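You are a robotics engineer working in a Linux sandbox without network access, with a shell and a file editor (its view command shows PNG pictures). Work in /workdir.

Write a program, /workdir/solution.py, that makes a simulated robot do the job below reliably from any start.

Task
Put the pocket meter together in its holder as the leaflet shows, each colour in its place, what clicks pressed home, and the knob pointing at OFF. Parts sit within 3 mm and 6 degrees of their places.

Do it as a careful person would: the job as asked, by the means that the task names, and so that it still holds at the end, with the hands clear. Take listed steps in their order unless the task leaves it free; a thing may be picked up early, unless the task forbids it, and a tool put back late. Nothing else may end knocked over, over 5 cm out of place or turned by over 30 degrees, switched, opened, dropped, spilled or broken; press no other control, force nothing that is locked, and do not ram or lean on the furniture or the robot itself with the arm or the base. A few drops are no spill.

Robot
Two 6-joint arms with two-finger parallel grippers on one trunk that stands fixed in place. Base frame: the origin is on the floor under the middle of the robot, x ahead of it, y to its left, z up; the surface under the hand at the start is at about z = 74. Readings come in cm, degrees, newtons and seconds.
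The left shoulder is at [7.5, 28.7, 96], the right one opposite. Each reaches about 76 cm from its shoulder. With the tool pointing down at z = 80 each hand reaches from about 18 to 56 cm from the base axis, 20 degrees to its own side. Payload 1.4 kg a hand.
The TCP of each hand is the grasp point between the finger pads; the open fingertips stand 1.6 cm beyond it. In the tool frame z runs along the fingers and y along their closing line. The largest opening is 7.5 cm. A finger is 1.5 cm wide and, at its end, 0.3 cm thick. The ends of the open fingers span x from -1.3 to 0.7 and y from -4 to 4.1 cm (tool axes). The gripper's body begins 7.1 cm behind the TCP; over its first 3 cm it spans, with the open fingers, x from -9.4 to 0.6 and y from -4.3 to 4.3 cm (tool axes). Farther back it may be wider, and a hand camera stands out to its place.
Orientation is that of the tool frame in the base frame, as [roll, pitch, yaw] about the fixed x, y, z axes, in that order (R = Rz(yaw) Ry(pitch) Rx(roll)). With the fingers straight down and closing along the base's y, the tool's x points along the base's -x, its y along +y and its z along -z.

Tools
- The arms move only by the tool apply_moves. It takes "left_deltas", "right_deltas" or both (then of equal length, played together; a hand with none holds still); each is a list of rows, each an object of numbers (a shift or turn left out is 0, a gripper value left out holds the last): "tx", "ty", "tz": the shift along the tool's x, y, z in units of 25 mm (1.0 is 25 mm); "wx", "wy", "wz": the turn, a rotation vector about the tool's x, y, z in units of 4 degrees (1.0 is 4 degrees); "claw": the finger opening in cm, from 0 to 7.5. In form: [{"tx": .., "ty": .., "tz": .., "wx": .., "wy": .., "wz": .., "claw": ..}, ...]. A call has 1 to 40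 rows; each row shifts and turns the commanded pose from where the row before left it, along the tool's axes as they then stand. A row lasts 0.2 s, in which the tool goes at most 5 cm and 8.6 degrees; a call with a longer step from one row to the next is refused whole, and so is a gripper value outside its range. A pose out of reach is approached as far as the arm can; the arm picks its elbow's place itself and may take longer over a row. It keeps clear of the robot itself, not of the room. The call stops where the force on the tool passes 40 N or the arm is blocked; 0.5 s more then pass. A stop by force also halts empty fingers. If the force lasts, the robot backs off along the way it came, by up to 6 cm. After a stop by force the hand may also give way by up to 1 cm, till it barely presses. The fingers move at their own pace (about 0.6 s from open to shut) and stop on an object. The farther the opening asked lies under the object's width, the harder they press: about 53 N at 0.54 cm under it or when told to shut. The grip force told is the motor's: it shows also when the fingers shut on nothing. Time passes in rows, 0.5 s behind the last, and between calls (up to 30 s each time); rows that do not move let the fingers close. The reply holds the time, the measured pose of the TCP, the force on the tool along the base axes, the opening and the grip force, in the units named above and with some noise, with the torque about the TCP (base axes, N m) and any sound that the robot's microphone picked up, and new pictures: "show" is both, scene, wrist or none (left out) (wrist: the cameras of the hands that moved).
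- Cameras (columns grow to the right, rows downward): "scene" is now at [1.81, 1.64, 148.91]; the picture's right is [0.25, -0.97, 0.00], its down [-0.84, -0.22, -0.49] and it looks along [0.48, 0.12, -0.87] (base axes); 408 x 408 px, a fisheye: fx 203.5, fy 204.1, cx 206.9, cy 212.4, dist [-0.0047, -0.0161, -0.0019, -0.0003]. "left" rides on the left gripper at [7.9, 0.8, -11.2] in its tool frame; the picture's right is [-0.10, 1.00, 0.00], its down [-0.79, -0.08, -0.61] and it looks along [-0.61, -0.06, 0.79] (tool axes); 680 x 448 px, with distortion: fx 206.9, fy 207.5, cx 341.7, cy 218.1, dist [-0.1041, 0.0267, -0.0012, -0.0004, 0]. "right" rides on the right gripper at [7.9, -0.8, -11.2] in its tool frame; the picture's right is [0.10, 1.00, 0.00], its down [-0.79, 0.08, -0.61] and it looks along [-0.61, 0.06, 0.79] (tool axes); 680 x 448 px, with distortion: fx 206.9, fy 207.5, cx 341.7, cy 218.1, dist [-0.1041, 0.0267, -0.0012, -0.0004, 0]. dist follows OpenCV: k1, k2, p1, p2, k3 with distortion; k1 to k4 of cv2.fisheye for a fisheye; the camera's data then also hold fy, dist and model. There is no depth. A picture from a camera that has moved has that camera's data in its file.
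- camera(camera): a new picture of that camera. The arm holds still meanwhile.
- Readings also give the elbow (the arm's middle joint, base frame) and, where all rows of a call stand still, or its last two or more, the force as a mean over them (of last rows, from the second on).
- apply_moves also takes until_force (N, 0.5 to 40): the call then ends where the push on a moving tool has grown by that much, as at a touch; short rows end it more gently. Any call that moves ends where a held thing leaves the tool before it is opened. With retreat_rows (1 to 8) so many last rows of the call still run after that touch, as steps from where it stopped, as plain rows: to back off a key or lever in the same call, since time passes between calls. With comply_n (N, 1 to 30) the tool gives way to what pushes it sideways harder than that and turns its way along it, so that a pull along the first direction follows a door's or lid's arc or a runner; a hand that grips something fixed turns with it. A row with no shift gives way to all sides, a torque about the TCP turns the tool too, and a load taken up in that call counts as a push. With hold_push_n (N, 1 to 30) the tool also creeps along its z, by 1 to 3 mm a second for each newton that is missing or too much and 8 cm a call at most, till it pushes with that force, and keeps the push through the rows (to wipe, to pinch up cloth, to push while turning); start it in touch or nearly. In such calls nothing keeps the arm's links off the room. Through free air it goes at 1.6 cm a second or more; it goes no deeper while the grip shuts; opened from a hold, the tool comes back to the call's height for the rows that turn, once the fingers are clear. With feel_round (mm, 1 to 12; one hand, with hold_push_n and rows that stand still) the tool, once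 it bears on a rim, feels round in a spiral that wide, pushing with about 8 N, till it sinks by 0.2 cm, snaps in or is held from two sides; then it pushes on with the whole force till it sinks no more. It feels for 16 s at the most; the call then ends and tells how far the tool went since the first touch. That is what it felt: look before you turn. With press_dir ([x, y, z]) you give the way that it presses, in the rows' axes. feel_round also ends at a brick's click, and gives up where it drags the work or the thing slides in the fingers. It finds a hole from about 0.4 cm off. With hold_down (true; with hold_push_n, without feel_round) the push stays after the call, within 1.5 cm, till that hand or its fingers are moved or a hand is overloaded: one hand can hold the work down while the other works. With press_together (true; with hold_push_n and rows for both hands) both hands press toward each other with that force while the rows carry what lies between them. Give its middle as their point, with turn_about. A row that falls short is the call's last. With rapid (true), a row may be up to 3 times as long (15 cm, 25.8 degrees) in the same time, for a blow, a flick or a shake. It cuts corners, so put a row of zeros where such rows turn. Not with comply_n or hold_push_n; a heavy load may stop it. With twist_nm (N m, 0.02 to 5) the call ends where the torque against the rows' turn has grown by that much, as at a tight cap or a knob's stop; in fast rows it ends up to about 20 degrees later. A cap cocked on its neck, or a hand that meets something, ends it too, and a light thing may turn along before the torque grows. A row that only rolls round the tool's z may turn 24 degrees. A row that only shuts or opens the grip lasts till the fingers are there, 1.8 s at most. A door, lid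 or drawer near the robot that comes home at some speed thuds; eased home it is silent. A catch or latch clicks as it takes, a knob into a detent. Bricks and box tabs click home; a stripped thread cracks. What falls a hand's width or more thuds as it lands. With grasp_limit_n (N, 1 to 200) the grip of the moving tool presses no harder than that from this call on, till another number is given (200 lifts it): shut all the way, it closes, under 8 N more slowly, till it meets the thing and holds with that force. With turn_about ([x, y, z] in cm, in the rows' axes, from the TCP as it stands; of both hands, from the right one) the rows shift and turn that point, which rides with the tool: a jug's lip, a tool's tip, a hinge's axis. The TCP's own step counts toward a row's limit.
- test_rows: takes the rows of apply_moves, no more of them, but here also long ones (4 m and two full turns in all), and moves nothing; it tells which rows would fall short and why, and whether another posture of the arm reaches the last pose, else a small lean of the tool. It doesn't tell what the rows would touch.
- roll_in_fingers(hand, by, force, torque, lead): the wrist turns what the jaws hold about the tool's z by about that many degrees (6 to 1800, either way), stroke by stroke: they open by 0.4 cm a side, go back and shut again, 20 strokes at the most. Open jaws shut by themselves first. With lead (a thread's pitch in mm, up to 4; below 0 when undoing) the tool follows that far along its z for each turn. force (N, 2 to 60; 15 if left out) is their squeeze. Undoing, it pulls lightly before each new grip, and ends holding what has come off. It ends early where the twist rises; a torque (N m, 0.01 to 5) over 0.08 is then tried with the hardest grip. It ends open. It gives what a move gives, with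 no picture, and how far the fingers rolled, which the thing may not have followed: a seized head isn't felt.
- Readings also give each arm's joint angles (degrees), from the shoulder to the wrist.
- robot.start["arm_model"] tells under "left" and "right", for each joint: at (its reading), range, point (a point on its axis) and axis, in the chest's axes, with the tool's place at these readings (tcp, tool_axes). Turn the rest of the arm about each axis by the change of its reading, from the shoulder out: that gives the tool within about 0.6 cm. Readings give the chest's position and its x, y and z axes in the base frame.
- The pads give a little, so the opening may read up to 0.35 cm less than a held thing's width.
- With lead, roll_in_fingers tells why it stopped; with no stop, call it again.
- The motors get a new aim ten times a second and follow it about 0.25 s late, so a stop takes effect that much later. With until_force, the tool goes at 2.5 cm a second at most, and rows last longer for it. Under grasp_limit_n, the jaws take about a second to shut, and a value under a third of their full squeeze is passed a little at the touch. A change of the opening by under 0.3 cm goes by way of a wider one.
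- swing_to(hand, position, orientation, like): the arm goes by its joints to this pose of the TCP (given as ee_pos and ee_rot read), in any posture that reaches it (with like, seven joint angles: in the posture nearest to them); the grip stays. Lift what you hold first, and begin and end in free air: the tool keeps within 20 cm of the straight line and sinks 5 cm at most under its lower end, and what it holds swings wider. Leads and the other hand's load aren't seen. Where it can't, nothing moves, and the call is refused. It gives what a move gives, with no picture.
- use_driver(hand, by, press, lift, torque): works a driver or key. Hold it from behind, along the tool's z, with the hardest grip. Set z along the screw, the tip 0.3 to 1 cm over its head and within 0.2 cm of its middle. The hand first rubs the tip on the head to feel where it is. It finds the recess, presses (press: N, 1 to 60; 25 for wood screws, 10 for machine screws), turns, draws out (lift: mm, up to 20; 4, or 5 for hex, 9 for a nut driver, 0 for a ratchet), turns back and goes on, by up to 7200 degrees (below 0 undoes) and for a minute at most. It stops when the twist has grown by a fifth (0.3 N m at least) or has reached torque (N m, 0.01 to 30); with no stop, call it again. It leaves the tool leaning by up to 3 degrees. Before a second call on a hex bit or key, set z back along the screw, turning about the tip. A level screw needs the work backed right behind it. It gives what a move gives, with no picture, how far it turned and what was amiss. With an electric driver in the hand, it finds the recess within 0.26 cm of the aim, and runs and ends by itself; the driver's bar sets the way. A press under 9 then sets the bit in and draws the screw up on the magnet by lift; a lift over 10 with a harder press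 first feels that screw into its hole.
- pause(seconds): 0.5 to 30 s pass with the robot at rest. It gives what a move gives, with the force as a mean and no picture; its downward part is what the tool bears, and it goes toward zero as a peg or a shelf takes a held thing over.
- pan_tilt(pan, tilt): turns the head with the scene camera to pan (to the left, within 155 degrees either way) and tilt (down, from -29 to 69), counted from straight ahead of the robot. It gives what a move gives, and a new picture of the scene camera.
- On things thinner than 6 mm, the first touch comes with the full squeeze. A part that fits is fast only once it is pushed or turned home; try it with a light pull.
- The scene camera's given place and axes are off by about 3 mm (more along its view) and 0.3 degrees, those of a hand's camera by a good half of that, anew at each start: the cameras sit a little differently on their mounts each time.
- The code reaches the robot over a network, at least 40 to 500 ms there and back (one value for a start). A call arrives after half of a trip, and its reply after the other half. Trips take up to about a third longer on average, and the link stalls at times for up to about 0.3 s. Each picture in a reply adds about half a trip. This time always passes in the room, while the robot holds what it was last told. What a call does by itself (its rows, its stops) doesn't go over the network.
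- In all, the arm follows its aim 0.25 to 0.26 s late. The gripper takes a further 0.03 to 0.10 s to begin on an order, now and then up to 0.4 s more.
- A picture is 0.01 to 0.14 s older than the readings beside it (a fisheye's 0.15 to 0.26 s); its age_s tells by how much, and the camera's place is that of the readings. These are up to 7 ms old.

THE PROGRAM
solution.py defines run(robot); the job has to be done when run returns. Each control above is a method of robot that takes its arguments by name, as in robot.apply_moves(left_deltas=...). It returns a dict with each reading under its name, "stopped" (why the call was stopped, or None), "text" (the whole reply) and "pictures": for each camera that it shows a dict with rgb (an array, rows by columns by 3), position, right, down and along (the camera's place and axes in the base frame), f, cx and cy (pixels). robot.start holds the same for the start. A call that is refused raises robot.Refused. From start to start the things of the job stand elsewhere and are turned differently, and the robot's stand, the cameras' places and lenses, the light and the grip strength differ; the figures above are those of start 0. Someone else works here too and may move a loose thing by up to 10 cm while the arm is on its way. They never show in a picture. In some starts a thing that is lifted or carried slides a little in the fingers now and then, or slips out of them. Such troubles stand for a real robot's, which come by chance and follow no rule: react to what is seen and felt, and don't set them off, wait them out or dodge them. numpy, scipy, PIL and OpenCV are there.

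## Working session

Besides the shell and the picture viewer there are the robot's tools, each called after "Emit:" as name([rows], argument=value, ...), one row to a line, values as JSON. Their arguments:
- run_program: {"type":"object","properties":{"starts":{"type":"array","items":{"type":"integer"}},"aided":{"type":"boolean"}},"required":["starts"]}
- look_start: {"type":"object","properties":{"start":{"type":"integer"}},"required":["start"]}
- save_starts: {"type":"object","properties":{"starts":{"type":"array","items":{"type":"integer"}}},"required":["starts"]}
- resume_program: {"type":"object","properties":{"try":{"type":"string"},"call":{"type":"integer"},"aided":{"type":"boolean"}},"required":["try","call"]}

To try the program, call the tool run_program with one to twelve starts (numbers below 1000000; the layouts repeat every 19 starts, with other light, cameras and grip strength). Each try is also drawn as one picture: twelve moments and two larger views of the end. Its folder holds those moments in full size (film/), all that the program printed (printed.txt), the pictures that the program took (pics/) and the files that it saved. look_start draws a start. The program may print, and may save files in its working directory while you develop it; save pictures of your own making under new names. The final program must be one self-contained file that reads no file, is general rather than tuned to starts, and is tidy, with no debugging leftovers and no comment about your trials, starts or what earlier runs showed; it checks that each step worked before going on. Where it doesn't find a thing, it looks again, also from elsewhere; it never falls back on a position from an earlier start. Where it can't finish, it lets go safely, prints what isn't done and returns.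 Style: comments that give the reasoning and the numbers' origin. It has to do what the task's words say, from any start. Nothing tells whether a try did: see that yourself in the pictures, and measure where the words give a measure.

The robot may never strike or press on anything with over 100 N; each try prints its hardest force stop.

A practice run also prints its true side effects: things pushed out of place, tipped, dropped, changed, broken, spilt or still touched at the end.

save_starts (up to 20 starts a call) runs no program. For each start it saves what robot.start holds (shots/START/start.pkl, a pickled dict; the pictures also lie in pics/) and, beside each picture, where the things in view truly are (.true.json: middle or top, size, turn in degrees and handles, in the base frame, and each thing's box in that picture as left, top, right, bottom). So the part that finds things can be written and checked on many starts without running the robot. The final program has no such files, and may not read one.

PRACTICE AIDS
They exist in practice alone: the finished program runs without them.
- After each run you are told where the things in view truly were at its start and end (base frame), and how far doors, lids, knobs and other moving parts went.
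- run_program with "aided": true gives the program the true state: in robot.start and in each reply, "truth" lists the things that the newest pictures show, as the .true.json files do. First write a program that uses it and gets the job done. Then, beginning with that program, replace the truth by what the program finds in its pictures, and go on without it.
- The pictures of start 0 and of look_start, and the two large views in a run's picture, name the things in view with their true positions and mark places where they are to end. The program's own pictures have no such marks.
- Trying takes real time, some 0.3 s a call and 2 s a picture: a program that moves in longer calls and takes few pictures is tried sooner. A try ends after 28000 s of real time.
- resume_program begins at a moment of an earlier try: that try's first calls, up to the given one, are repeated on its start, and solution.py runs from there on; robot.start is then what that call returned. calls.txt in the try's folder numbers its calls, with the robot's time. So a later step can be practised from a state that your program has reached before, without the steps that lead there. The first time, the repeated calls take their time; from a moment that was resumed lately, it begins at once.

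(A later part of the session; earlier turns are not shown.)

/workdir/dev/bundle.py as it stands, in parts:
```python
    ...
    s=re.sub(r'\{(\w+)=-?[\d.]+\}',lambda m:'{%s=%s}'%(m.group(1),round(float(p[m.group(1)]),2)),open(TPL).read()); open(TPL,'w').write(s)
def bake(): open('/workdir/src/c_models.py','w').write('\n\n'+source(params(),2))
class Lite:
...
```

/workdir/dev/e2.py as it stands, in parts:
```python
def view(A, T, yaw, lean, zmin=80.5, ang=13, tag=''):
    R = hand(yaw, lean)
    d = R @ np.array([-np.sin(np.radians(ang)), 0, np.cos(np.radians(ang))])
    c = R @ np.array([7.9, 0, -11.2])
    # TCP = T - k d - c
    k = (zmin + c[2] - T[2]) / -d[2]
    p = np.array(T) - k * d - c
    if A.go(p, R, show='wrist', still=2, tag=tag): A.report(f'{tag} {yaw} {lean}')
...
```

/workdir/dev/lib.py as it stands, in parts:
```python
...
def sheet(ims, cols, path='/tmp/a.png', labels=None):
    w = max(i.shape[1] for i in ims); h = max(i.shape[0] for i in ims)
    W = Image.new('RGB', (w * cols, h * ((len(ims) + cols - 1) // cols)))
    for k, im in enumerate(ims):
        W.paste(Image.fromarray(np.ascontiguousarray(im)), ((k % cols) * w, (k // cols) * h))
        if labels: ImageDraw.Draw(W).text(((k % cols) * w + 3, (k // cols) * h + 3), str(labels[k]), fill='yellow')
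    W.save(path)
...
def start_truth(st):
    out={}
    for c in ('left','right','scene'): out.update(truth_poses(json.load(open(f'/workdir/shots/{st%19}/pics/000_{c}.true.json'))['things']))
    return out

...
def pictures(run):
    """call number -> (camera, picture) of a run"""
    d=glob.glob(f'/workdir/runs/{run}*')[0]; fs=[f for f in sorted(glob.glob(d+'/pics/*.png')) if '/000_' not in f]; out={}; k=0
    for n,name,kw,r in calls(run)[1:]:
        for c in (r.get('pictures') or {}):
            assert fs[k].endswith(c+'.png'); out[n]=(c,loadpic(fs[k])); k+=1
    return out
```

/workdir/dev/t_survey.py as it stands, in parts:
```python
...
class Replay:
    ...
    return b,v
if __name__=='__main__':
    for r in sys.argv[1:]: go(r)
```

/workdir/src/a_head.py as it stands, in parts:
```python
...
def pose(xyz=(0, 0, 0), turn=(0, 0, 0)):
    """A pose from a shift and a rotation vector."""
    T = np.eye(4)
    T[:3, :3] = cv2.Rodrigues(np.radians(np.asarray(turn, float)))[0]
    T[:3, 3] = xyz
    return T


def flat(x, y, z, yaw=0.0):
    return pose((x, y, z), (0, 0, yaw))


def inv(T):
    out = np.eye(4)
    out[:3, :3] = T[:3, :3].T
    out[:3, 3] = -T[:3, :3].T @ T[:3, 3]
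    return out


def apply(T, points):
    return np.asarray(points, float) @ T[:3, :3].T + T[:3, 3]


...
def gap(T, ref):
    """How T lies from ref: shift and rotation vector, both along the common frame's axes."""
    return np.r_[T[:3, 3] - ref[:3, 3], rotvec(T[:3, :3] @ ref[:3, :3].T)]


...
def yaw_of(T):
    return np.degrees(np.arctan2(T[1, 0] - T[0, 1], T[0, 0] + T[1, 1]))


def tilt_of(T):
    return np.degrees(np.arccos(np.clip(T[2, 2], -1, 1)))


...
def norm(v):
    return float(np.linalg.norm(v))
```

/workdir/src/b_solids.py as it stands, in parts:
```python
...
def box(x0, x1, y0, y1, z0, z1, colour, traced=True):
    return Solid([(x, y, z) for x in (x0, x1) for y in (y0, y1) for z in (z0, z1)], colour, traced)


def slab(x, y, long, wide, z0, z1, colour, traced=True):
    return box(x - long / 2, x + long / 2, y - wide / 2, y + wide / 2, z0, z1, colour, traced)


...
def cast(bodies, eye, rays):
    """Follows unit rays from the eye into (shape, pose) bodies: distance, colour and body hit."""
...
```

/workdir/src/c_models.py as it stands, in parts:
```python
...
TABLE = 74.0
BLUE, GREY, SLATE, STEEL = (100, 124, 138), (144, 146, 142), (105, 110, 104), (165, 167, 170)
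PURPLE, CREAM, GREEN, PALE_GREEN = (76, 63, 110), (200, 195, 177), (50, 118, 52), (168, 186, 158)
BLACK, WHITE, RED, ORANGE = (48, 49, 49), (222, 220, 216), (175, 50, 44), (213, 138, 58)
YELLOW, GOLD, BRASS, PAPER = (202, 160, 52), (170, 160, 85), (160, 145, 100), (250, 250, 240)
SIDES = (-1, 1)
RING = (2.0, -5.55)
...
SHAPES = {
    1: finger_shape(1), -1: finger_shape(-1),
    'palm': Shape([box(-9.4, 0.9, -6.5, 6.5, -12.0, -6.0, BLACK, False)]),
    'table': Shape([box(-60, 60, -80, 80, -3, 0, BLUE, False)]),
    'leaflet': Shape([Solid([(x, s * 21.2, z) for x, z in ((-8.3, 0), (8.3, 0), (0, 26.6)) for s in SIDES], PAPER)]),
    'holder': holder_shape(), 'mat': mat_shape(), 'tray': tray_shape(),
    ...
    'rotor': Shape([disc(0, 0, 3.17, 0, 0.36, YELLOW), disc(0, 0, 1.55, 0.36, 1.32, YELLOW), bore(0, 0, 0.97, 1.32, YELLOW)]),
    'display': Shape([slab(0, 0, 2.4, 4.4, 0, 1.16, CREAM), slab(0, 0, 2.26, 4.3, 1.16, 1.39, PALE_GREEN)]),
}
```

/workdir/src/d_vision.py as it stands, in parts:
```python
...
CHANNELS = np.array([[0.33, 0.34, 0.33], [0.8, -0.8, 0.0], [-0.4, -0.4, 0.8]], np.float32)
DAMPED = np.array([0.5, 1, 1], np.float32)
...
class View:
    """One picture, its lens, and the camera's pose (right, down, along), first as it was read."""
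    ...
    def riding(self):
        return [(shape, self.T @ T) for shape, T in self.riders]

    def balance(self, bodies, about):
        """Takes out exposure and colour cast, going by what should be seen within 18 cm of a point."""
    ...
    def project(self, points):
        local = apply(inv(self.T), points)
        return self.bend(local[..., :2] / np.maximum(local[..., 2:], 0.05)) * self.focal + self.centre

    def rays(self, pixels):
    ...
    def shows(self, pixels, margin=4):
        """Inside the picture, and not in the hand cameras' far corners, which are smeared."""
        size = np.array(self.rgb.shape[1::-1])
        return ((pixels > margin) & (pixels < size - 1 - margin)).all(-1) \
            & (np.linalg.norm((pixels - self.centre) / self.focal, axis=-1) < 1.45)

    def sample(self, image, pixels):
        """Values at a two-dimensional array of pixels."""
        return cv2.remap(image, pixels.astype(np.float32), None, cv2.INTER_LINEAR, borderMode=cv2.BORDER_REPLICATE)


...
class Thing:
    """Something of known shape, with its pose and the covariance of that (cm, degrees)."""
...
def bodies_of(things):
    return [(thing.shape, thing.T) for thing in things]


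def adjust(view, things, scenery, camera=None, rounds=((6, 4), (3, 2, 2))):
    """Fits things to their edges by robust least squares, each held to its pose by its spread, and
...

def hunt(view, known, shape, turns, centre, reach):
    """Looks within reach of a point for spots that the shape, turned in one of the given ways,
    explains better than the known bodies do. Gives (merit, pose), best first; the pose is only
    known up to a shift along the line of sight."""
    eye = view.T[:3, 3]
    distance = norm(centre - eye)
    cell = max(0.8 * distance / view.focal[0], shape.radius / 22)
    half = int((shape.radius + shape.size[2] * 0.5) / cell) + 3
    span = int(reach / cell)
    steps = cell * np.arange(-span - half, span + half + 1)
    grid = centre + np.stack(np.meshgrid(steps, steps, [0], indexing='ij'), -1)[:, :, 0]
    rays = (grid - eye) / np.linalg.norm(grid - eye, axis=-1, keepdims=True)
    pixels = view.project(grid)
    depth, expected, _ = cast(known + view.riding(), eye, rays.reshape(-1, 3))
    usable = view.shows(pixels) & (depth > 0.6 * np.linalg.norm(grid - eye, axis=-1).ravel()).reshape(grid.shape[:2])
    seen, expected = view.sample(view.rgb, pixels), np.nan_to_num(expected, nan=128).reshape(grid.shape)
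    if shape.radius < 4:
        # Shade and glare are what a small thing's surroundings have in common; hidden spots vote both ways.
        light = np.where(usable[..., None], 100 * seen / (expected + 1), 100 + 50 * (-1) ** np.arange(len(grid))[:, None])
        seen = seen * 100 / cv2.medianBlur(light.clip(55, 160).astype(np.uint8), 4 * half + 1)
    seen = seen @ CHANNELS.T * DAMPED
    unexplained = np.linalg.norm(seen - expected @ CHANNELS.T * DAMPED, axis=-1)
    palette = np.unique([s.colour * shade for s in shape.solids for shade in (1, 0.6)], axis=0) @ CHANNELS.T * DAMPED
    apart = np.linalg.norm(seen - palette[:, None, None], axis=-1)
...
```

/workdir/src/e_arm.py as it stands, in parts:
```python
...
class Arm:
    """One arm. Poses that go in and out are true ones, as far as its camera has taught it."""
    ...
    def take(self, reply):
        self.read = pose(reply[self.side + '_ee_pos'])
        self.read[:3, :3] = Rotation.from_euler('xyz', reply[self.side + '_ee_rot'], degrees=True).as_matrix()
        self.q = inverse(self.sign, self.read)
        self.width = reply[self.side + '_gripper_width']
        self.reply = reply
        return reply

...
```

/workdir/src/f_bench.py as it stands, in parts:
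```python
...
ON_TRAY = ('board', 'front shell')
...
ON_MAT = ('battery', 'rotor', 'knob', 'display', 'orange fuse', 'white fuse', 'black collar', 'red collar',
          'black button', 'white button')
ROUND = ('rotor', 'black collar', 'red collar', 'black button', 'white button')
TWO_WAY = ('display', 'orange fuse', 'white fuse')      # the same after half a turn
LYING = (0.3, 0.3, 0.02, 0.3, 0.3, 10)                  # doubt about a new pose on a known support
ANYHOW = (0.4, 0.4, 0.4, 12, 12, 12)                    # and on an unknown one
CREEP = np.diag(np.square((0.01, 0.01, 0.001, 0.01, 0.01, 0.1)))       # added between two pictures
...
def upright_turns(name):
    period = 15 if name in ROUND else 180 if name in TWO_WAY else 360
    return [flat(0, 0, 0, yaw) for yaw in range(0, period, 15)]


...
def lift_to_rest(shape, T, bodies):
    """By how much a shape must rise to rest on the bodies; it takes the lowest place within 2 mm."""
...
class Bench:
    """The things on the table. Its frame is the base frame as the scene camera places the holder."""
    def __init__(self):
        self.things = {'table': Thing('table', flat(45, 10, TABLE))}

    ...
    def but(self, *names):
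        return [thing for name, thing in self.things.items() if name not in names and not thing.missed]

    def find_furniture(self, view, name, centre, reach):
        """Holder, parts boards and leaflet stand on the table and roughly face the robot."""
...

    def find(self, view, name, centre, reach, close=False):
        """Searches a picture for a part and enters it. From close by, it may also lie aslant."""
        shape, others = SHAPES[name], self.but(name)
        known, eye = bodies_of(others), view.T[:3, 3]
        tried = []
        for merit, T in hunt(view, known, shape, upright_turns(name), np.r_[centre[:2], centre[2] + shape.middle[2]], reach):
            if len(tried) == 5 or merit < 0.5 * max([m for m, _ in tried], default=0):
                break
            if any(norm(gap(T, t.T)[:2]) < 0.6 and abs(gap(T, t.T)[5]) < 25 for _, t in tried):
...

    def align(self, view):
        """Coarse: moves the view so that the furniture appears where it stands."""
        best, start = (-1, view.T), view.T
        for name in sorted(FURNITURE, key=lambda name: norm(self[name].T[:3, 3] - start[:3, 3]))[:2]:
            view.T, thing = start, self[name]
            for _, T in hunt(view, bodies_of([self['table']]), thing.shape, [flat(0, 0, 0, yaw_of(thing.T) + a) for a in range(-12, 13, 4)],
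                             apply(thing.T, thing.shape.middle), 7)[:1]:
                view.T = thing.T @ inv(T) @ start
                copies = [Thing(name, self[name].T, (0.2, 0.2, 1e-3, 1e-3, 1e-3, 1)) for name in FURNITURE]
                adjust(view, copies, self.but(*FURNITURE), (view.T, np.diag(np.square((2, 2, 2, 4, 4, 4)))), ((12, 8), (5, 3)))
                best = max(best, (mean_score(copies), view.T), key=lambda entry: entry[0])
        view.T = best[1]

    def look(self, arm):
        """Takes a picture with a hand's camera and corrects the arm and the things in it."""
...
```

```bash
cd /workdir && grep -h "find front\|find display\|find white\|find knob\|RESULT" /tmp/s1.txt /tmp/s2.txt | cut -c1-230
```

```text
find knob merit 0.67 score 0.86 116 [ 50.356 -14.861  74.881] 3.09 0.02 [[0.67, 0.86], [0.62, 0.74], [0.62, 0.86], [0.57, 0.48], [0.55, 0.47]]
find display merit 0.26 score 0.74 141 [54.669 -2.515 74.8  ] 148.3 0.01 [[0.28, 0.47], [0.27, 0.5], [0.26, 0.74], [0.25, 0.4], [0.24, 0.4]]
find white fuse merit 0.46 score 0.7 59 [39.705 -7.978 75.549] 4.89 0.01 [[0.46, 0.7], [0.33, 0.36], [0.29, 0.31], [0.27, 0.4], [0.27, 0.5]]
find white button merit 0.29 score 0.89 21 [ 37.164 -10.828  74.8  ] -0.68 0.02 [[0.5, 0.46], [0.3, 0.61], [0.29, 0.89]]
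find front shell merit 0.72 score 0.52 297 [51.362 28.907 74.804] -173.81 0.26 [[0.81, 0.31], [0.72, 0.52], [0.67, 0.35], [0.66, 0.37], [0.62, 0.16]]
RESULT 011_start95 ['front shell [  -0.02    0.08    0.02    0.43    0.39 -179.73]']
find knob merit 0.74 score 0.88 119 [39.703 -8.069 74.8  ] -35.53 0.01 [[0.74, 0.88], [0.69, 0.7], [0.67, 0.58], [0.64, 0.48], [0.63, 0.46]]
find display merit 0.25 score 0.48 117 [ 37.667 -21.815  74.   ] 90.3 0.02 [[0.25, 0.48], [0.22, 0.42], [0.2, 0.34]]
find white fuse merit 0.4 score 0.72 59 [30.029 -6.565 75.549] 0.57 0.0 [[0.4, 0.72], [0.31, 0.68], [0.31, 0.71], [0.3, 0.42], [0.25, 0.67]]
find white button merit 0.4 score 0.9 32 [ 33.422 -17.256  74.8  ] -0.77 0.01 [[0.5, 0.61], [0.41, 0.51], [0.4, 0.9], [0.37, 0.46], [0.29, 0.52]]
find display merit 0.26 score 0.44 169 [ 36.983 -22.315  74.   ] 90.53 0.02 [[0.26, 0.44], [0.25, 0.35], [0.25, 0.29], [0.24, 0.28], [0.24, 0.33]]
find display merit 0.24 score 0.18 177 [ 37.984 -21.638  74.   ] 90.44 0.0 [[0.24, 0.18]]
find display merit 0.24 score 0.38 181 [ 47.611 -21.787  73.999] 84.69 0.01 [[0.26, 0.33], [0.25, 0.15], [0.24, 0.38], [0.24, 0.28], [0.24, 0.29]]
find front shell merit 0.92 score 0.76 284 [31.662 30.451 74.812] 3.17 0.36 [[0.92, 0.76], [0.85, 0.76], [0.83, 0.38], [0.67, 0.26], [0.64, 0.4]]
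RESULT 012_start97 ['display MISSING']
find knob merit 0.71 score 0.87 115 [44.71  -8.752 74.881] 1.99 0.01 [[0.71, 0.87], [0.68, 0.66], [0.67, 0.84], [0.63, 0.53], [0.61, 0.52]]
find display merit 0.31 score 0.82 128 [ 52.    -10.934  74.8  ] 101.59 0.04 [[0.31, 0.82], [0.24, 0.4], [0.22, 0.36]]
find white fuse merit 0.56 score 0.79 62 [34.179 -1.701 75.549] 3.58 0.0 [[0.56, 0.79], [0.31, 0.66], [0.28, 0.64]]
find white button merit 0.3 score 0.65 45 [30.037  8.243 74.5  ] -1.26 0.01 [[0.55, 0.34], [0.3, 0.47], [0.3, 0.65]]
find front shell merit 0.9 score 0.84 315 [43.134 35.712 74.815] -13.61 0.5 [[0.9, 0.84], [0.82, 0.51], [0.72, 0.32], [0.71, 0.32], [0.62, 0.21]]
RESULT 012_start98 ['white button [-3.66 18.58 -0.3   0.01  0.01  0.  ]']
find knob merit 0.71 score 0.45 118 [36.447 -8.19  74.8  ] -23.25 0.01 [[0.71, 0.45], [0.7, 0.37], [0.67, 0.43], [0.65, 0.4], [0.65, 0.36]]
find display merit 0.22 score 0.49 120 [ 48.736 -17.77   74.001] 92.09 0.03 [[0.29, 0.44], [0.28, 0.41], [0.27, 0.45], [0.23, 0.35], [0.22, 0.49]]
find white fuse merit 0.35 score 0.46 50 [42.466 -0.043 76.473] 39.39 0.01 [[0.39, 0.38], [0.36, 0.38], [0.35, 0.46], [0.34, 0.46], [0.33, 0.43]]
find white button merit 0.53 score 0.8 46 [28.858 -6.965 74.801] -4.28 0.02 [[0.6, 0.53], [0.53, 0.8]]
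find display merit 0.3 score 0.54 128 [ 48.446 -18.097  73.999] 90.73 0.01 [[0.3, 0.54], [0.3, 0.54], [0.29, 0.41], [0.28, 0.54], [0.28, 0.49]]
find white fuse merit 0.65 score 0.8 61 [26.193 -3.129 75.548] 0.67 0.02 [[0.65, 0.8], [0.48, 0.54], [0.46, 0.52], [0.43, 0.44], [0.4, 0.54]]
find display merit 0.26 score 0.48 169 [ 49.    -18.061  74.001] 88.81 0.02 [[0.28, 0.4], [0.27, 0.45], [0.26, 0.48], [0.24, 0.34], [0.24, 0.24]]
find display merit 0.31 score 0.44 195 [ 37.748 -17.643  74.001] 90.28 0.06 [[0.34, 0.41], [0.33, 0.38], [0.31, 0.44], [0.3, 0.43], [0.3, 0.35]]
find front shell merit 1.02 score 0.87 340 [41.464 31.337 74.815] 2.84 0.41 [[1.02, 0.87], [0.91, 0.51], [0.89, 0.86], [0.86, 0.39], [0.73, 0.39]]
RESULT 012_start99 ['knob [   0.02   -0.11    0.9     0.     -0.04 -148.3 ]', 'display MISSING']
find knob merit 0.48 score 0.96 82 [ 33.356 -17.874  74.801] 44.54 0.06 [[0.48, 0.96], [0.46, 0.85], [0.44, 0.6], [0.43, 0.58], [0.43, 0.94]]
find display nothing
find white fuse merit 0.4 score 0.73 56 [30.935 -9.606 75.549] -4.67 0.0 [[0.43, 0.7], [0.4, 0.73], [0.33, 0.45], [0.28, 0.4], [0.27, 0.44]]
find white button merit 0.58 score 0.93 43 [ 41.417 -14.491  74.8  ] -0.01 0.02 [[0.58, 0.93], [0.49, 0.4]]
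find display merit 0.22 score 0.82 96 [ 46.602 -17.739  74.802] -4.88 0.01 [[0.22, 0.82], [0.21, 0.7]]
find front shell merit 0.85 score 0.96 275 [37.672 23.439 74.806] -17.08 0.15 [[0.85, 0.96], [0.74, 0.53], [0.63, 0.5], [0.62, 0.71], [0.59, 0.4]]
RESULT 012_start96 ['orange fuse [-0.05  0.05 -0.04  0.    0.03  3.62]']
find knob merit 0.74 score 0.91 116 [44.941 -9.19  74.881] 8.55 0.01 [[0.74, 0.91], [0.7, 0.71], [0.62, 0.58], [0.62, 0.5], [0.61, 0.55]]
find display merit 0.27 score 0.78 136 [50.917 -7.258 74.8  ] 6.89 0.01 [[0.27, 0.78], [0.23, 0.42], [0.23, 0.37]]
find white fuse merit 0.44 score 0.74 55 [33.85  -3.026 75.551] 7.01 0.0 [[0.44, 0.74], [0.36, 0.44], [0.34, 0.41], [0.28, 0.6], [0.28, 0.41]]
find white button merit 0.43 score 0.88 43 [43.066 -4.293 74.8  ] -0.12 0.02 [[0.52, 0.57], [0.43, 0.88], [0.38, 0.63], [0.27, 0.38], [0.27, 0.51]]
find front shell merit 0.74 score 0.52 328 [40.23  36.056 74.808] 167.62 0.3 [[0.83, 0.35], [0.74, 0.52], [0.64, 0.39], [0.62, 0.37], [0.5, 0.26]]
RESULT 012_start101 ['front shell [  0.02   0.09   0.01  -0.49  -0.26 179.89]']
find knob merit 0.73 score 0.85 122 [ 44.399 -16.738  74.88 ] 2.83 0.02 [[0.73, 0.85], [0.69, 0.7], [0.69, 0.84], [0.66, 0.49], [0.65, 0.7]]
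find display nothing
find white fuse merit 0.25 score 0.75 57 [40.968  0.495 75.479] -1.46 0.0 [[0.3, 0.39], [0.26, 0.69], [0.26, 0.73], [0.25, 0.75], [0.24, 0.37]]
find white button merit 0.52 score 0.75 43 [ 40.283 -19.119  74.801] -5.89 0.01 [[0.52, 0.75], [0.44, 0.44], [0.28, 0.37]]
find display nothing
find display nothing
find display nothing
find front shell merit 0.89 score 0.94 318 [46.393 25.521 74.817] 10.36 0.49 [[0.89, 0.94], [0.79, 0.52], [0.72, 0.4], [0.71, 0.43], [0.65, 0.43]]
RESULT 012_start102 ['display MISSING', 'white fuse [ 7.18 10.25 -0.12 -0.    0.   -5.11]']
find knob nothing
find display merit 0.29 score 0.54 119 [ 45.16  -22.054  73.999] 89.93 0.06 [[0.29, 0.54], [0.26, 0.46], [0.25, 0.48], [0.24, 0.46], [0.24, 0.4]]
find white fuse merit 0.25 score 0.44 55 [50.309 -2.167 76.467] 142.45 0.0 [[0.31, 0.35], [0.27, 0.4], [0.26, 0.43], [0.25, 0.44], [0.24, 0.36]]
find white button merit 0.49 score 0.93 49 [40.699 -8.335 74.801] -0.31 0.02 [[0.49, 0.93], [0.47, 0.46]]
find knob merit 0.73 score 0.84 127 [ 34.393 -14.315  74.801] 169.56 0.03 [[0.73, 0.84], [0.7, 0.57], [0.69, 0.68], [0.65, 0.44], [0.65, 0.58]]
find display merit 0.33 score 0.58 125 [ 57.032 -22.414  73.998] 90.7 0.01 [[0.4, 0.47], [0.38, 0.5], [0.36, 0.47], [0.33, 0.58], [0.31, 0.58]]
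find white fuse merit 0.64 score 0.81 59 [34.064 -6.778 75.549] 4.6 0.0 [[0.64, 0.81], [0.35, 0.43], [0.33, 0.58]]
find front shell merit 0.99 score 0.86 352 [47.669 27.104 74.815] -0.24 0.36 [[0.99, 0.86], [0.9, 0.49], [0.7, 0.37], [0.67, 0.32], [0.61, 0.48]]
RESULT 012_start103 ['display [  6.34 -12.83  -0.81  -0.02   0.08 -72.63]']
```

```bash
cd /workdir && cat > /tmp/v.py <<'E'
exec(open('/workdir/dev/lib.py').read())
ims=[];lab=[]
for run in ('012_start97','012_start99','012_start102','012_start103','012_start98','011_start95'):
    p=pictures(run); ks=[n for n in p if p[n][0]=='right']
    ims.append(p[ks[0]][1]['rgb'][::-1,::-1][60:400,100:600]); lab.append(run)
sheet(ims,2,labels=lab)
E
python /tmp/v.py
```

```text
(no output)
```

View /tmp/a.png

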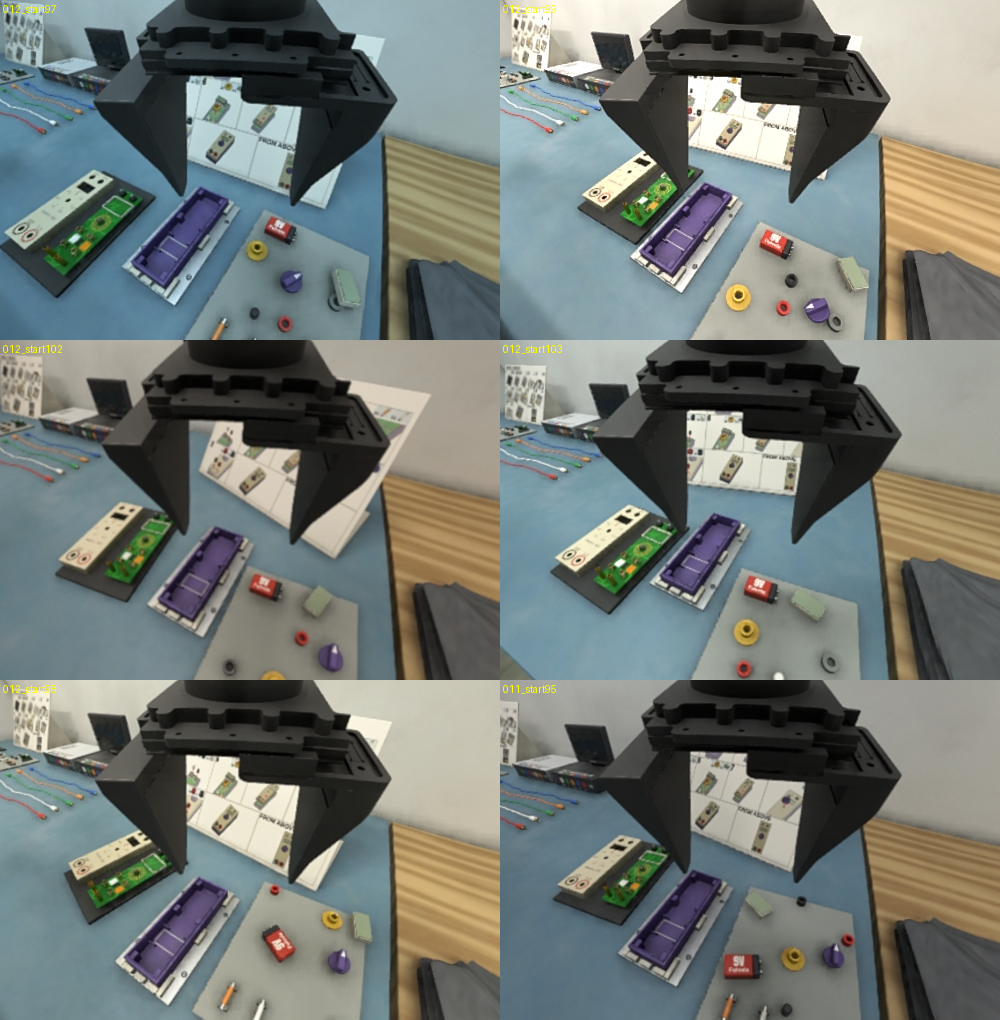

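```bash
cd /workdir && export OMP_NUM_THREADS=1 OPENBLAS_NUM_THREADS=1; cat > /tmp/v.py <<'E'
exec(open('/workdir/dev/t_survey.py').read().replace("if __name__=='__main__'","if 0"))
log=lambda *a:None
import pickle
def views(run):
    st=int(run.split('start')[1]); tr=start_truth(st); rb=Replay(run); arms={s:Arm(rb,s) for s in ('left','right')}
    b=Bench(); v=View(rb.p[3][1]); v.balance(bodies_of(b.but()),np.array([40,20,74.]))
    b.things['holder']=h=b.find_furniture(v,'holder',np.array([45,8]),22); h.spread=1e-6*np.eye(6)
    for n,off,re in (('mat',(-3,-17,0),12),('tray',(-3,17,0),12),('leaflet',(29,4,0),16)): b.things[n]=b.find_furniture(v,n,apply(h.T,off),re)
    D=h.T@inv(tr['holder'])
    for n,name,kw,r in rb.c[4:]:
        if name!='camera':
            for a in arms.values(): q=a.q; a.take(r); a.way=np.clip(a.way+(a.q-q)/.3,-1,1)
            continue
        if kw['camera']=='left': break
        rb.n=n; a=arms[kw['camera']]; v=b.look(a)
        if v is None: continue
        T=D@tr['display']
        def col(pts):
            px=v.project(pts); return np.median(v.sample(v.rgb,px[None])[0],0).round() if v.shows(px).all() else None
        g=np.array([(x,y,0) for x in (-.6,0,.6) for y in (-1.4,0,1.4)])
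        eye=apply(inv(T),v.T[:3,3]); sx=np.sign(eye[0]); sy=np.sign(eye[1])
        print(run,n,'top',col(apply(T,g+(0,0,1.39))),'side x',col(apply(T,[(sx*1.2,y,.6) for y in(-1,0,1)])),'side y',col(apply(T,[(x,sy*2.2,.6) for x in(-.5,0,.5)])),'mat',col(apply(b['mat'].T,g*4+(0,0,.8))),eye.round())
for r in sys.argv[1:]: views(r)
E
(python /tmp/v.py 012_start102 012_start103 > /tmp/s1.txt &) ; python /tmp/v.py 012_start98 012_start96; sleep 2; cat /tmp/s1.txt
```

```text
012_start98 5 top [135. 146. 124.] side x [97. 94. 82.] side y [93. 93. 86.] mat [122. 123. 120.] [14. 21. 30.]
012_start98 7 top [151. 167. 144.] side x [145. 147. 135.] side y [110. 112. 102.] mat [125. 129. 124.] [ 7. 25. 23.]
012_start98 9 top [122. 135. 114.] side x [123. 125. 114.] side y [103. 105.  97.] mat [141. 146. 144.] [ 6. 15. 23.]
012_start98 14 top [138. 150. 130.] side x [115. 109.  92.] side y [96. 98. 90.] mat [115. 119. 115.] [ 7. 19. 16.]
012_start96 5 top [132. 145. 121.] side x [86. 84. 76.] side y [103. 106.  96.] mat [134. 137. 131.] [-18.   6.  30.]
012_start96 7 top [43. 47. 48.] side x [49. 52. 53.] side y [159. 169. 158.] mat [142. 149. 136.] [-24.  -2.  24.]
012_start96 9 top [118. 131. 110.] side x [91. 90. 82.] side y [119. 125. 114.] mat [147. 152. 148.] [-14.   0.  24.]
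012_start96 14 top [44. 44. 44.] side x [41. 44. 45.] side y [121. 132. 117.] mat [129. 137. 131.] [-18.  -0.  16.]
012_start102 5 top [135. 147. 124.] side x [114. 118. 108.] side y [89. 89. 80.] mat [136. 139. 130.] [-2. 19. 30.]
012_start102 7 top [41. 44. 43.] side x [35. 38. 38.] side y [110. 110.  98.] mat [118. 125. 118.] [-11.  23.  23.]
012_start102 9 top [124. 137. 117.] side x [98. 99. 94.] side y [96. 95. 88.] mat [146. 151. 142.] [-7. 14. 24.]
012_start102 14 top [130. 141. 120.] side x [43. 42. 41.] side y [78. 76. 68.] mat [121. 125. 103.] [-8. 18. 16.]
012_start103 5 top [131. 144. 122.] side x [88. 88. 82.] side y [114. 118. 110.] mat [130. 130. 128.] [-17.  -2.  29.]
012_start103 7 top [164. 192. 177.] side x [111. 119. 116.] side y [43. 49. 52.] mat [143. 158. 155.] [-22. -10.  23.]
012_start103 9 top [126. 139. 119.] side x [100. 100.  92.] side y [94. 97. 90.] mat [137. 142. 139.] [-13.  -7.  23.]
012_start103 14 top [131. 152. 133.] side x [74. 78. 73.] side y [59. 61. 59.] mat [109. 118. 114.] [-17.  -8.  16.]
```

```bash
cd /workdir && python - <<'E'
import re
def sub(path, a, b, n=1):
    s=open(path).read(); assert s.count(a)>=1, (path,a); open(path,'w').write(s.replace(a,b) if n==0 else s.replace(a,b,n))
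sub('src/c_models.py',"(168, 186, 158)","(140, 155, 131)")
sub('src/c_models.py',"slab(0, 0, 2.4, 4.4, 0, 1.16, CREAM)","slab(0, 0, 2.4, 4.4, 0, 1.16, DULL_WHITE)")
sub('src/c_models.py',"SIDES = (-1, 1)","DULL_WHITE = (170, 170, 158)\nSIDES = (-1, 1)")
sub('src/c_models.py',"box(-60, 60, -80, 80, -3, 0, BLUE, False)","box(-24, 40, -29.5, 80, -3, 0, BLUE, False)")
sub('src/d_vision.py',"    usable = view.shows(pixels) & (depth > 0.6 * np.linalg.norm(grid - eye, axis=-1).ravel()).reshape(grid.shape[:2])\n",
"    depth = depth.reshape(grid.shape[:2])\n    usable = view.shows(pixels) & np.isfinite(depth) & (depth > 0.6 * np.linalg.norm(grid - eye, axis=-1))\n")
sub('src/d_vision.py',"def hunt(view,","""def misfit(view, bodies, around):
    \"\"\"How badly the bodies' colours match the picture, over a grid that covers some points.\"\"\"
    pixels = view.project(around)
    steps = [np.linspace(low, high, 50) for low, high in zip(pixels.min(0), pixels.max(0))]
    pixels = np.stack(np.meshgrid(*steps), -1).reshape(-1, 2)
    colours = cast(bodies + view.riding(), view.T[:3, 3], view.rays(pixels))[1] @ CHANNELS.T
    apart = np.linalg.norm((view.sample(view.image, pixels[None])[0] - colours) * DAMPED, axis=1)
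    return np.nansum(np.minimum(apart, 80) * view.shows(pixels))


def hunt(view,""")
s=open('src/f_bench.py').read()
a=s.index("    def find(self, view"); b=s.index("    def align(self")
s=s[:a]+'''    def find(self, view, name, centre, reach):
        """Searches a picture for a part within reach of a point on the table, and enters it."""
        shape, others = SHAPES[name], self.but(name)
        known, eye = bodies_of(others), view.T[:3, 3]
        home = self['tray' if name in ON_TRAY else 'mat']
        found = hunt(view, known, shape, upright_turns(name), np.r_[centre[:2], TABLE + 0.8 + shape.middle[2]], reach)
        # Off its own parts board a find has to be twice as clear.
        found = [(merit * (1 if (np.abs(apply(inv(home.T), T[:3, 3])) < home.shape.size / 2 + 1)[:2].all() else 0.5), T)
                 for merit, T in found]
        tried = []
        for merit, T in sorted(found, key=lambda entry: -entry[0]):
            if len(tried) == 5 or merit < 0.55 * max([m for m, _ in tried], default=0):
                break
            for _ in range(3):
                sight = apply(T, shape.middle) - eye
                T = pose(sight * lift_to_rest(shape, T, known) / sight[2]) @ T
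            if all(norm(gap(T, t.T)[:2]) > 0.6 or abs(gap(T, t.T)[5]) > 25 for _, t in tried):
                tried.append((merit, Thing(name, T, LYING)))
                adjust(view, [tried[-1][1]], others, rounds=((4, 3), (2, 2)))
        if not tried:
            log('find', name, 'nothing')  #DBG
            return False
        merit, best = max(tried, key=lambda entry: entry[1].score + entry[0])
        best = self.settle(view, best)
        log('find', name, 'merit', merit, 'score', best.score, best.points, best.T[:3, 3], yaw_of(best.T), tilt_of(best.T), np.round([(m, t.score) for m, t in tried], 2).tolist())  #DBG
        if best.score + merit < 1.0 or best.score < 0.45:
            return False
        self.things[name] = best
        return True

    def settle(self, view, best):
        """Tries whether a part that was taken to lie level leans instead, or lies the other way round."""
        name, others = best.name, self.but(best.name)
        middle = apply(best.T, best.shape.middle)
        if best.score < 0.7 and name in ON_MAT:
            level = best
            for tilt in ((0, 0), (20, 0), (-20, 0), (0, 20), (0, -20)):
                thing = Thing(name, pose(middle, (*tilt, 0)) @ pose(-middle) @ level.T, ANYHOW)
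                adjust(view, [thing], others, rounds=((6, 4), (4, 3), (2, 2)))
                if thing.score > max(best.score, level.score + 0.12):
                    best = thing
        if name not in ROUND + TWO_WAY:
            flipped = best.T @ flat(*2 * best.shape.middle[:2], 0, 180)
            around = apply(best.T, best.shape.points)
            if misfit(view, bodies_of(others) + [(best.shape, flipped)], around) < misfit(view, bodies_of(others + [best]), around):
                best = Thing(name, flipped, LYING if tilt_of(flipped) < 3 else ANYHOW)
                adjust(view, [best], others, rounds=((4, 3), (2, 2)))
        return best

'''+s[b:]
s=s.replace("Thing('table', flat(45, 10, TABLE))","Thing('table', flat(40, 0, TABLE))")
open('src/f_bench.py','w').write(s)
sub('dev/t_survey.py',"h.spread=1e-6*np.eye(6)\n","h.spread=1e-6*np.eye(6); b['table'].T=h.T\n")
E
grep -n "backdrop = " src/e_arm.py
export OMP_NUM_THREADS=1 OPENBLAS_NUM_THREADS=1; (python dev/t_survey.py 011_start95 012_start97 012_start98 012_start99 > /tmp/s1.txt 2>&1 &) ; python dev/t_survey.py 012_start96 012_start101 012_start102 012_start103 > /tmp/s2.txt 2>&1; sleep 8; grep -h "RESULT\|Error\|FAILED\|find display" /tmp/s1.txt /tmp/s2.txt | cut -c1-200
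```

```text
95:        backdrop = Thing('table', pose((0, 0, 12), (180, 0, 0)))
find display merit 0.38 score 0.75 139 [54.72  -2.534 74.801] 148.0 0.02 [[0.38, 0.75], [0.31, 0.7], [0.25, 0.31], [0.24, 0.54], [0.22, 0.3]]
RESULT 011_start95 []
find display merit 0.27 score 0.68 149 [ 42.025 -14.742  75.517] 109.53 14.64 [[0.28, 0.34], [0.27, 0.39], [0.25, 0.38], [0.2, 0.27]]
find display nothing
find display merit 0.3 score 0.46 182 [ 43.114 -15.073  74.8  ] 109.42 0.01 [[0.33, 0.41], [0.3, 0.46], [0.28, 0.38], [0.27, 0.38], [0.25, 0.36]]
find display merit 0.25 score 0.84 136 [ 42.779 -14.905  74.565] 109.84 14.09 [[0.3, 0.4], [0.25, 0.49], [0.22, 0.25]]
RESULT 012_start97 ['display [ 0.63 -0.12 -0.24  8.24 11.42 -1.44]']
find display merit 0.48 score 0.77 129 [ 52.002 -10.938  74.8  ] 101.57 0.03 [[0.48, 0.77], [0.34, 0.23], [0.33, 0.38], [0.32, 0.38], [0.3, 0.2]]
RESULT 012_start98 ['white button [  9.11   9.99   1.04  24.42 -28.17   0.  ]']
find display merit 0.35 score 0.77 149 [ 46.674 -17.633  74.801] -6.66 0.04 [[0.35, 0.77], [0.35, 0.75], [0.29, 0.76], [0.28, 0.55], [0.26, 0.39]]
RESULT 012_start96 ['orange fuse [-0.05  0.05 -0.04  0.    0.04  3.61]', 'black button [10.7   5.2   0.99 -0.01 -0.03 -0.  ]']
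find display merit 0.37 score 0.78 137 [50.915 -7.237 74.801] 6.8 0.02 [[0.37, 0.78], [0.27, 0.75], [0.25, 0.3], [0.23, 0.36], [0.22, 0.26]]
RESULT 012_start101 []
find display merit 0.36 score 0.83 112 [ 51.429 -13.875  74.585] 69.07 10.41 [[0.36, 0.68], [0.3, 0.69], [0.29, 0.1], [0.26, 0.18], [0.25, 0.2]]
RESULT 012_start102 ['black button [ 5.35 11.93  0.2  -6.99 -7.61  0.  ]']
find display merit 0.35 score 0.71 144 [50.748 -9.536 74.8  ] 163.45 0.02 [[0.35, 0.71], [0.29, 0.44], [0.23, 0.25], [0.23, 0.33], [0.22, 0.47]]
RESULT 012_start103 ['orange fuse [ -0.05  -0.04  -0.07 -10.67   7.48   3.45]']
```

```bash
cd /workdir && grep -h "RESULT\|find white b\|find black b\|find orange\|find knob\|find black c" /tmp/s1.txt /tmp/s2.txt | cut -c1-190
```

```text
find knob merit 0.67 score 0.86 116 [ 50.356 -14.861  74.881] 3.09 0.02 [[0.67, 0.86], [0.63, 0.74], [0.62, 0.86], [0.57, 0.47], [0.55, 0.48]]
find orange fuse merit 0.58 score 0.78 57 [39.428 -4.006 75.549] 4.54 0.0 [[0.58, 0.78], [0.34, 0.74]]
find black collar merit 0.97 score 0.91 50 [58.758 -9.136 74.8  ] -0.79 0.02 [[0.97, 0.91], [0.57, 0.36]]
find black button merit 0.91 score 0.95 34 [ 41.962 -10.261  74.8  ] -3.85 0.02 [[0.91, 0.95]]
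find white button merit 0.29 score 0.9 21 [ 37.164 -10.829  74.8  ] -0.81 0.02 [[0.5, 0.46], [0.29, 0.9]]
RESULT 011_start95 []
find knob merit 0.74 score 0.89 119 [39.704 -8.069 74.8  ] -35.54 0.01 [[0.74, 0.89], [0.69, 0.7], [0.67, 0.58], [0.64, 0.48], [0.63, 0.46]]
find orange fuse merit 0.62 score 0.74 57 [30.091 -2.559 75.549] -0.92 0.0 [[0.62, 0.74], [0.44, 0.76]]
find black collar merit 0.63 score 0.84 63 [ 33.419 -12.535  74.8  ] 0.3 0.02 [[0.63, 0.84], [0.43, 0.42], [0.36, 0.53]]
find black button merit 0.84 score 0.98 34 [33.989 -5.353 74.8  ] 1.41 0.01 [[0.84, 0.98]]
find white button merit 0.39 score 0.9 32 [ 33.422 -17.256  74.8  ] -0.77 0.01 [[0.4, 0.51], [0.39, 0.9], [0.25, 0.61]]
RESULT 012_start97 ['display [ 0.63 -0.12 -0.24  8.24 11.42 -1.44]']
find knob merit 0.71 score 0.87 115 [44.71  -8.752 74.881] 1.99 0.01 [[0.71, 0.87], [0.68, 0.66], [0.67, 0.84], [0.63, 0.53], [0.61, 0.52]]
find orange fuse merit 0.55 score 0.72 59 [33.96   2.312 75.549] 1.44 0.01 [[0.55, 0.72], [0.31, 0.72]]
find black collar merit 0.86 score 0.98 61 [ 37.167 -10.383  74.8  ] -2.55 0.01 [[0.86, 0.98]]
find black button merit 0.78 score 0.96 34 [33.793 -6.154 74.8  ] 0.54 0.02 [[0.78, 0.96]]
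find white button merit 0.55 score 0.68 42 [42.49  -0.293 76.635] -2.89 34.56 [[0.55, 0.34]]
RESULT 012_start98 ['white button [  9.11   9.99   1.04  24.42 -28.17   0.  ]']
find knob merit 0.71 score 0.45 118 [36.448 -8.189 74.8  ] -23.25 0.01 [[0.71, 0.45], [0.7, 0.37], [0.67, 0.42], [0.65, 0.4], [0.65, 0.36]]
find orange fuse merit 0.51 score 0.64 52 [26.195  0.847 75.549] -1.89 0.0 [[0.51, 0.64], [0.32, 0.61]]
find black collar merit 0.99 score 0.88 59 [38.576 -4.124 74.8  ] -0.24 0.01 [[0.99, 0.88]]
find black button merit 0.35 score 0.91 27 [37.935 -4.233 75.78 ] 0.15 0.01 [[0.35, 0.91], [0.33, 0.35], [0.28, 0.38], [0.28, 0.53]]
find white button merit 0.53 score 0.8 46 [28.858 -6.965 74.801] -4.28 0.02 [[0.6, 0.53], [0.53, 0.8]]
find knob merit 0.62 score 0.85 124 [36.482 -8.472 75.031] 129.8 23.86 [[0.62, 0.48], [0.6, 0.42], [0.57, 0.37], [0.56, 0.32], [0.55, 0.32]]
RESULT 012_start99 ['knob [ -0.    -0.55   1.03 -28.81   2.21   3.76]', 'display [-0.16  0.13  0.25  5.99 -0.67  1.09]', 'black button [14.29  6.04  0.98  0.   -0.01 -0.  ]']
find knob merit 0.48 score 0.96 82 [ 33.356 -17.874  74.801] 44.54 0.06 [[0.48, 0.96], [0.46, 0.85], [0.44, 0.59], [0.43, 0.58], [0.43, 0.94]]
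find orange fuse merit 0.56 score 0.68 54 [31.315 -5.619 75.549] -0.56 0.0 [[0.56, 0.68], [0.52, 0.63]]
find black collar merit 0.87 score 0.97 61 [ 38.165 -13.952  74.8  ] -0.99 0.01 [[0.87, 0.97]]
find black button merit 0.3 score 0.91 24 [ 37.79  -14.041  75.788] 0.96 0.01 [[0.33, 0.34], [0.3, 0.91], [0.28, 0.61]]
find white button merit 0.58 score 0.93 43 [ 41.417 -14.491  74.8  ] -0.02 0.02 [[0.58, 0.93], [0.49, 0.4]]
RESULT 012_start96 ['orange fuse [-0.05  0.05 -0.04  0.    0.04  3.61]', 'black button [10.7   5.2   0.99 -0.01 -0.03 -0.  ]']
find knob merit 0.74 score 0.91 116 [44.941 -9.19  74.881] 8.56 0.01 [[0.74, 0.91], [0.71, 0.71], [0.63, 0.6], [0.62, 0.5], [0.61, 0.55]]
find orange fuse merit 0.56 score 0.72 61 [33.278  0.945 75.548] 6.49 0.0 [[0.56, 0.72]]
find black collar merit 0.9 score 0.94 61 [39.214  3.712 74.8  ] 0.59 0.01 [[0.9, 0.94], [0.62, 0.42]]
find black button merit 1.04 score 0.95 32 [46.223 -1.951 74.8  ] 0.66 0.01 [[1.04, 0.95]]
find white button merit 0.43 score 0.88 43 [43.066 -4.292 74.8  ] -0.02 0.02 [[0.52, 0.57], [0.43, 0.88]]
RESULT 012_start101 []
find knob merit 0.73 score 0.84 123 [ 44.399 -16.739  74.88 ] 2.89 0.02 [[0.73, 0.84], [0.69, 0.69], [0.69, 0.84], [0.66, 0.49], [0.65, 0.72]]
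find orange fuse merit 0.48 score 0.69 39 [33.621 -5.803 75.549] 3.24 0.0 [[0.48, 0.69], [0.31, 0.62]]
find black collar merit 0.54 score 0.78 62 [38.313 -5.823 74.801] -0.05 0.01 [[0.54, 0.78], [0.31, 0.44]]
find black button merit 0.4 score 0.79 25 [37.922 -6.    75.763] 0.71 12.72 [[0.4, 0.61]]
find white button merit 0.52 score 0.75 43 [ 40.282 -19.121  74.801] -5.55 0.01 [[0.52, 0.75], [0.44, 0.43]]
RESULT 012_start102 ['black button [ 5.35 11.93  0.2  -6.99 -7.61  0.  ]']
find knob nothing
find orange fuse merit 0.24 score 0.82 19 [33.629 -2.751 75.581] 3.88 21.93 [[0.24, 0.68], [0.22, 0.59], [0.21, 0.66]]
find black collar merit 0.43 score 0.9 41 [ 39.268 -13.461  74.8  ] -1.99 0.01 [[0.43, 0.9], [0.29, 0.44], [0.25, 0.77]]
find black button merit 0.23 score 0.71 21 [ 39.214 -13.002  75.788] -0.27 0.02 [[0.28, 0.29], [0.24, 0.2], [0.23, 0.71]]
find white button merit 0.5 score 0.93 49 [40.703 -8.338 74.801] -0.18 0.02 [[0.5, 0.93], [0.47, 0.45]]
find knob merit 0.72 score 0.83 128 [ 34.399 -14.324  74.801] 169.63 0.03 [[0.72, 0.83], [0.69, 0.57], [0.69, 0.65], [0.64, 0.43], [0.63, 0.53]]
find black button merit 0.92 score 0.91 41 [35.476 -9.335 74.8  ] -1.78 0.01 [[0.92, 0.91]]
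RESULT 012_start103 ['orange fuse [ -0.05  -0.04  -0.07 -10.67   7.48   3.45]']
```

```bash
cd /workdir && python - <<'E'
s=open('src/f_bench.py').read()
a=s.index("    def find(self, view"); b=s.index("    def align(self")
s=s[:a]+'''    def loose(self):
        return [thing for thing in self.but() if thing.name in ON_MAT + ON_TRAY and not thing.seated]

    def set_down(self, view, name, T):
        """Moves a pose along the line of sight until the part rests on what stands fast."""
        shape = SHAPES[name]
        fast = bodies_of(self.but(name, *[thing.name for thing in self.loose()]))
        for _ in range(3):
            sight = apply(T, shape.middle) - view.T[:3, 3]
            T = pose(sight * lift_to_rest(shape, T, fast) / sight[2]) @ T
        return T

    def find(self, view, name, centre, reach):
        """Searches a picture for a part within reach of a point on the table, and enters it."""
        shape, others = SHAPES[name], self.but(name)
        loose = bodies_of([thing for thing in self.loose() if thing.name != name])
        home = self['tray' if name in ON_TRAY else 'mat']
        found = []
        for merit, T in hunt(view, bodies_of(others), shape, upright_turns(name), np.r_[centre[:2], home.T[2, 3] + 0.8 + shape.middle[2]], reach):
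            # Off its own parts board a find has to be twice as clear.
            at_home = (np.abs(apply(inv(home.T), T[:3, 3])) < home.shape.size / 2 + 1)[:2].all()
            found.append((merit if at_home else merit / 2, T))
        tried = []
        for merit, T in sorted(found, key=lambda entry: -entry[0])[:20]:
            if len(tried) == 5 or merit < 0.55 * max([m for m, _ in tried], default=0):
                break
            T = self.set_down(view, name, T)
            sight = apply(T, shape.middle) - view.T[:3, 3]
            if cast(loose, view.T[:3, 3], sight[None] / norm(sight))[2][0] < 0 \\
                    and all(norm(gap(T, t.T)[:2]) > 0.6 or abs(gap(T, t.T)[5]) > 25 for _, t in tried):
                tried.append((merit, Thing(name, T, LYING)))
                adjust(view, [tried[-1][1]], others, rounds=((4, 3), (2, 2)))
        if not tried:
            log('find', name, 'nothing')  #DBG
            return False
        merit, best = max(tried, key=lambda entry: entry[1].score + entry[0])
        best = self.settle(view, best)
        log('find', name, 'merit', merit, 'score', best.score, best.points, best.T[:3, 3], yaw_of(best.T), tilt_of(best.T), np.round([(m, t.score) for m, t in tried], 2).tolist())  #DBG
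        if best.score + merit < 1.0 or best.score < 0.5:
            return False
        self.things[name] = best
        return True

    def settle(self, view, best):
        """Tries whether a part leans on something, or lies the other way round."""
        name, others, level = best.name, self.but(best.name), best
        if best.score < 0.65 and best.points > 80 and name in ON_MAT:
            middle = apply(level.T, level.shape.middle)
            for tilt in ((0, 0), (20, 0), (-20, 0), (0, 20), (0, -20)):
                thing = Thing(name, pose(middle, (*tilt, 0)) @ pose(-middle) @ level.T, ANYHOW)
                adjust(view, [thing], others, rounds=((6, 4), (4, 3)))
                thing = Thing(name, self.set_down(view, name, thing.T), ANYHOW)
                adjust(view, [thing], others, rounds=((3, 2),))
                if thing.score > max(best.score, level.score + 0.15):
                    best = thing
        if name not in ROUND + TWO_WAY:
            flipped = best.T @ flat(*2 * best.shape.middle[:2], 0, 180)
            around = apply(best.T, best.shape.points)
            if misfit(view, bodies_of(others) + [(best.shape, flipped)], around) < misfit(view, bodies_of(others + [best]), around):
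                best = Thing(name, flipped, LYING if tilt_of(flipped) < 3 else ANYHOW)
                adjust(view, [best], others, rounds=((4, 3), (2, 2)))
        return best

'''+s[b:]
s=s.replace("ANYHOW = (0.4, 0.4, 0.4, 12, 12, 12)   ","ANYHOW = (0.3, 0.3, 0.15, 12, 12, 12)  ")
open('src/f_bench.py','w').write(s)
E
export OMP_NUM_THREADS=1 OPENBLAS_NUM_THREADS=1; python dev/t_survey.py 011_start95 012_start97 012_start98 012_start99 > /tmp/s1.txt 2>&1 & python dev/t_survey.py 012_start96 012_start101 012_start102 012_start103 > /tmp/s2.txt 2>&1; wait; grep -h "RESULT\|Error\|FAILED\|find display" /tmp/s1.txt /tmp/s2.txt | cut -c1-200
```

```text
find display merit 0.38 score 0.75 139 [54.72  -2.534 74.801] 148.0 0.02 [[0.38, 0.75], [0.31, 0.71], [0.25, 0.31], [0.24, 0.53], [0.22, 0.3]]
RESULT 011_start95 []
find display merit 0.27 score 0.67 147 [ 42.178 -14.812  75.251] 110.08 14.27 [[0.28, 0.34], [0.27, 0.39], [0.25, 0.38], [0.2, 0.26]]
find display nothing
find display merit 0.3 score 0.46 182 [ 43.113 -15.073  74.8  ] 109.41 0.02 [[0.33, 0.41], [0.3, 0.46], [0.28, 0.38], [0.27, 0.39], [0.25, 0.35]]
find display merit 0.25 score 0.75 161 [ 42.078 -14.823  75.3  ] 109.66 14.64 [[0.3, 0.4], [0.25, 0.49], [0.22, 0.24]]
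RESULT 012_start97 ['display MISSING']
find display merit 0.48 score 0.77 129 [ 52.002 -10.938  74.8  ] 101.57 0.03 [[0.48, 0.77], [0.34, 0.23], [0.33, 0.38], [0.32, 0.38], [0.3, 0.2]]
RESULT 012_start98 []
find display merit 0.36 score 0.77 141 [ 43.13  -11.448  75.024] 123.36 7.15 [[0.36, 0.61], [0.26, 0.57], [0.26, 0.29], [0.25, 0.28], [0.24, 0.17]]
RESULT 012_start99 ['knob [ -0.02  -0.57   1.04 -29.79   3.23   3.85]']
find display merit 0.35 score 0.77 149 [ 46.674 -17.632  74.801] -6.66 0.04 [[0.35, 0.77], [0.35, 0.75], [0.29, 0.76], [0.28, 0.55], [0.26, 0.39]]
RESULT 012_start96 ['orange fuse [-0.05  0.05 -0.04  0.    0.04  3.63]']
find display merit 0.37 score 0.78 137 [50.915 -7.237 74.801] 6.79 0.02 [[0.37, 0.78], [0.27, 0.75], [0.25, 0.3], [0.23, 0.36], [0.22, 0.26]]
RESULT 012_start101 []
find display merit 0.36 score 0.69 165 [ 51.258 -13.77   74.8  ] 69.55 0.03 [[0.36, 0.69], [0.3, 0.69], [0.29, 0.09], [0.26, 0.18], [0.25, 0.2]]
RESULT 012_start102 []
find display merit 0.35 score 0.71 144 [50.748 -9.536 74.8  ] 163.45 0.02 [[0.35, 0.71], [0.29, 0.44], [0.23, 0.24], [0.23, 0.34], [0.22, 0.47]]
RESULT 012_start103 ['white fuse [19.33 11.81 -0.12  0.    0.01 -7.51]']
```

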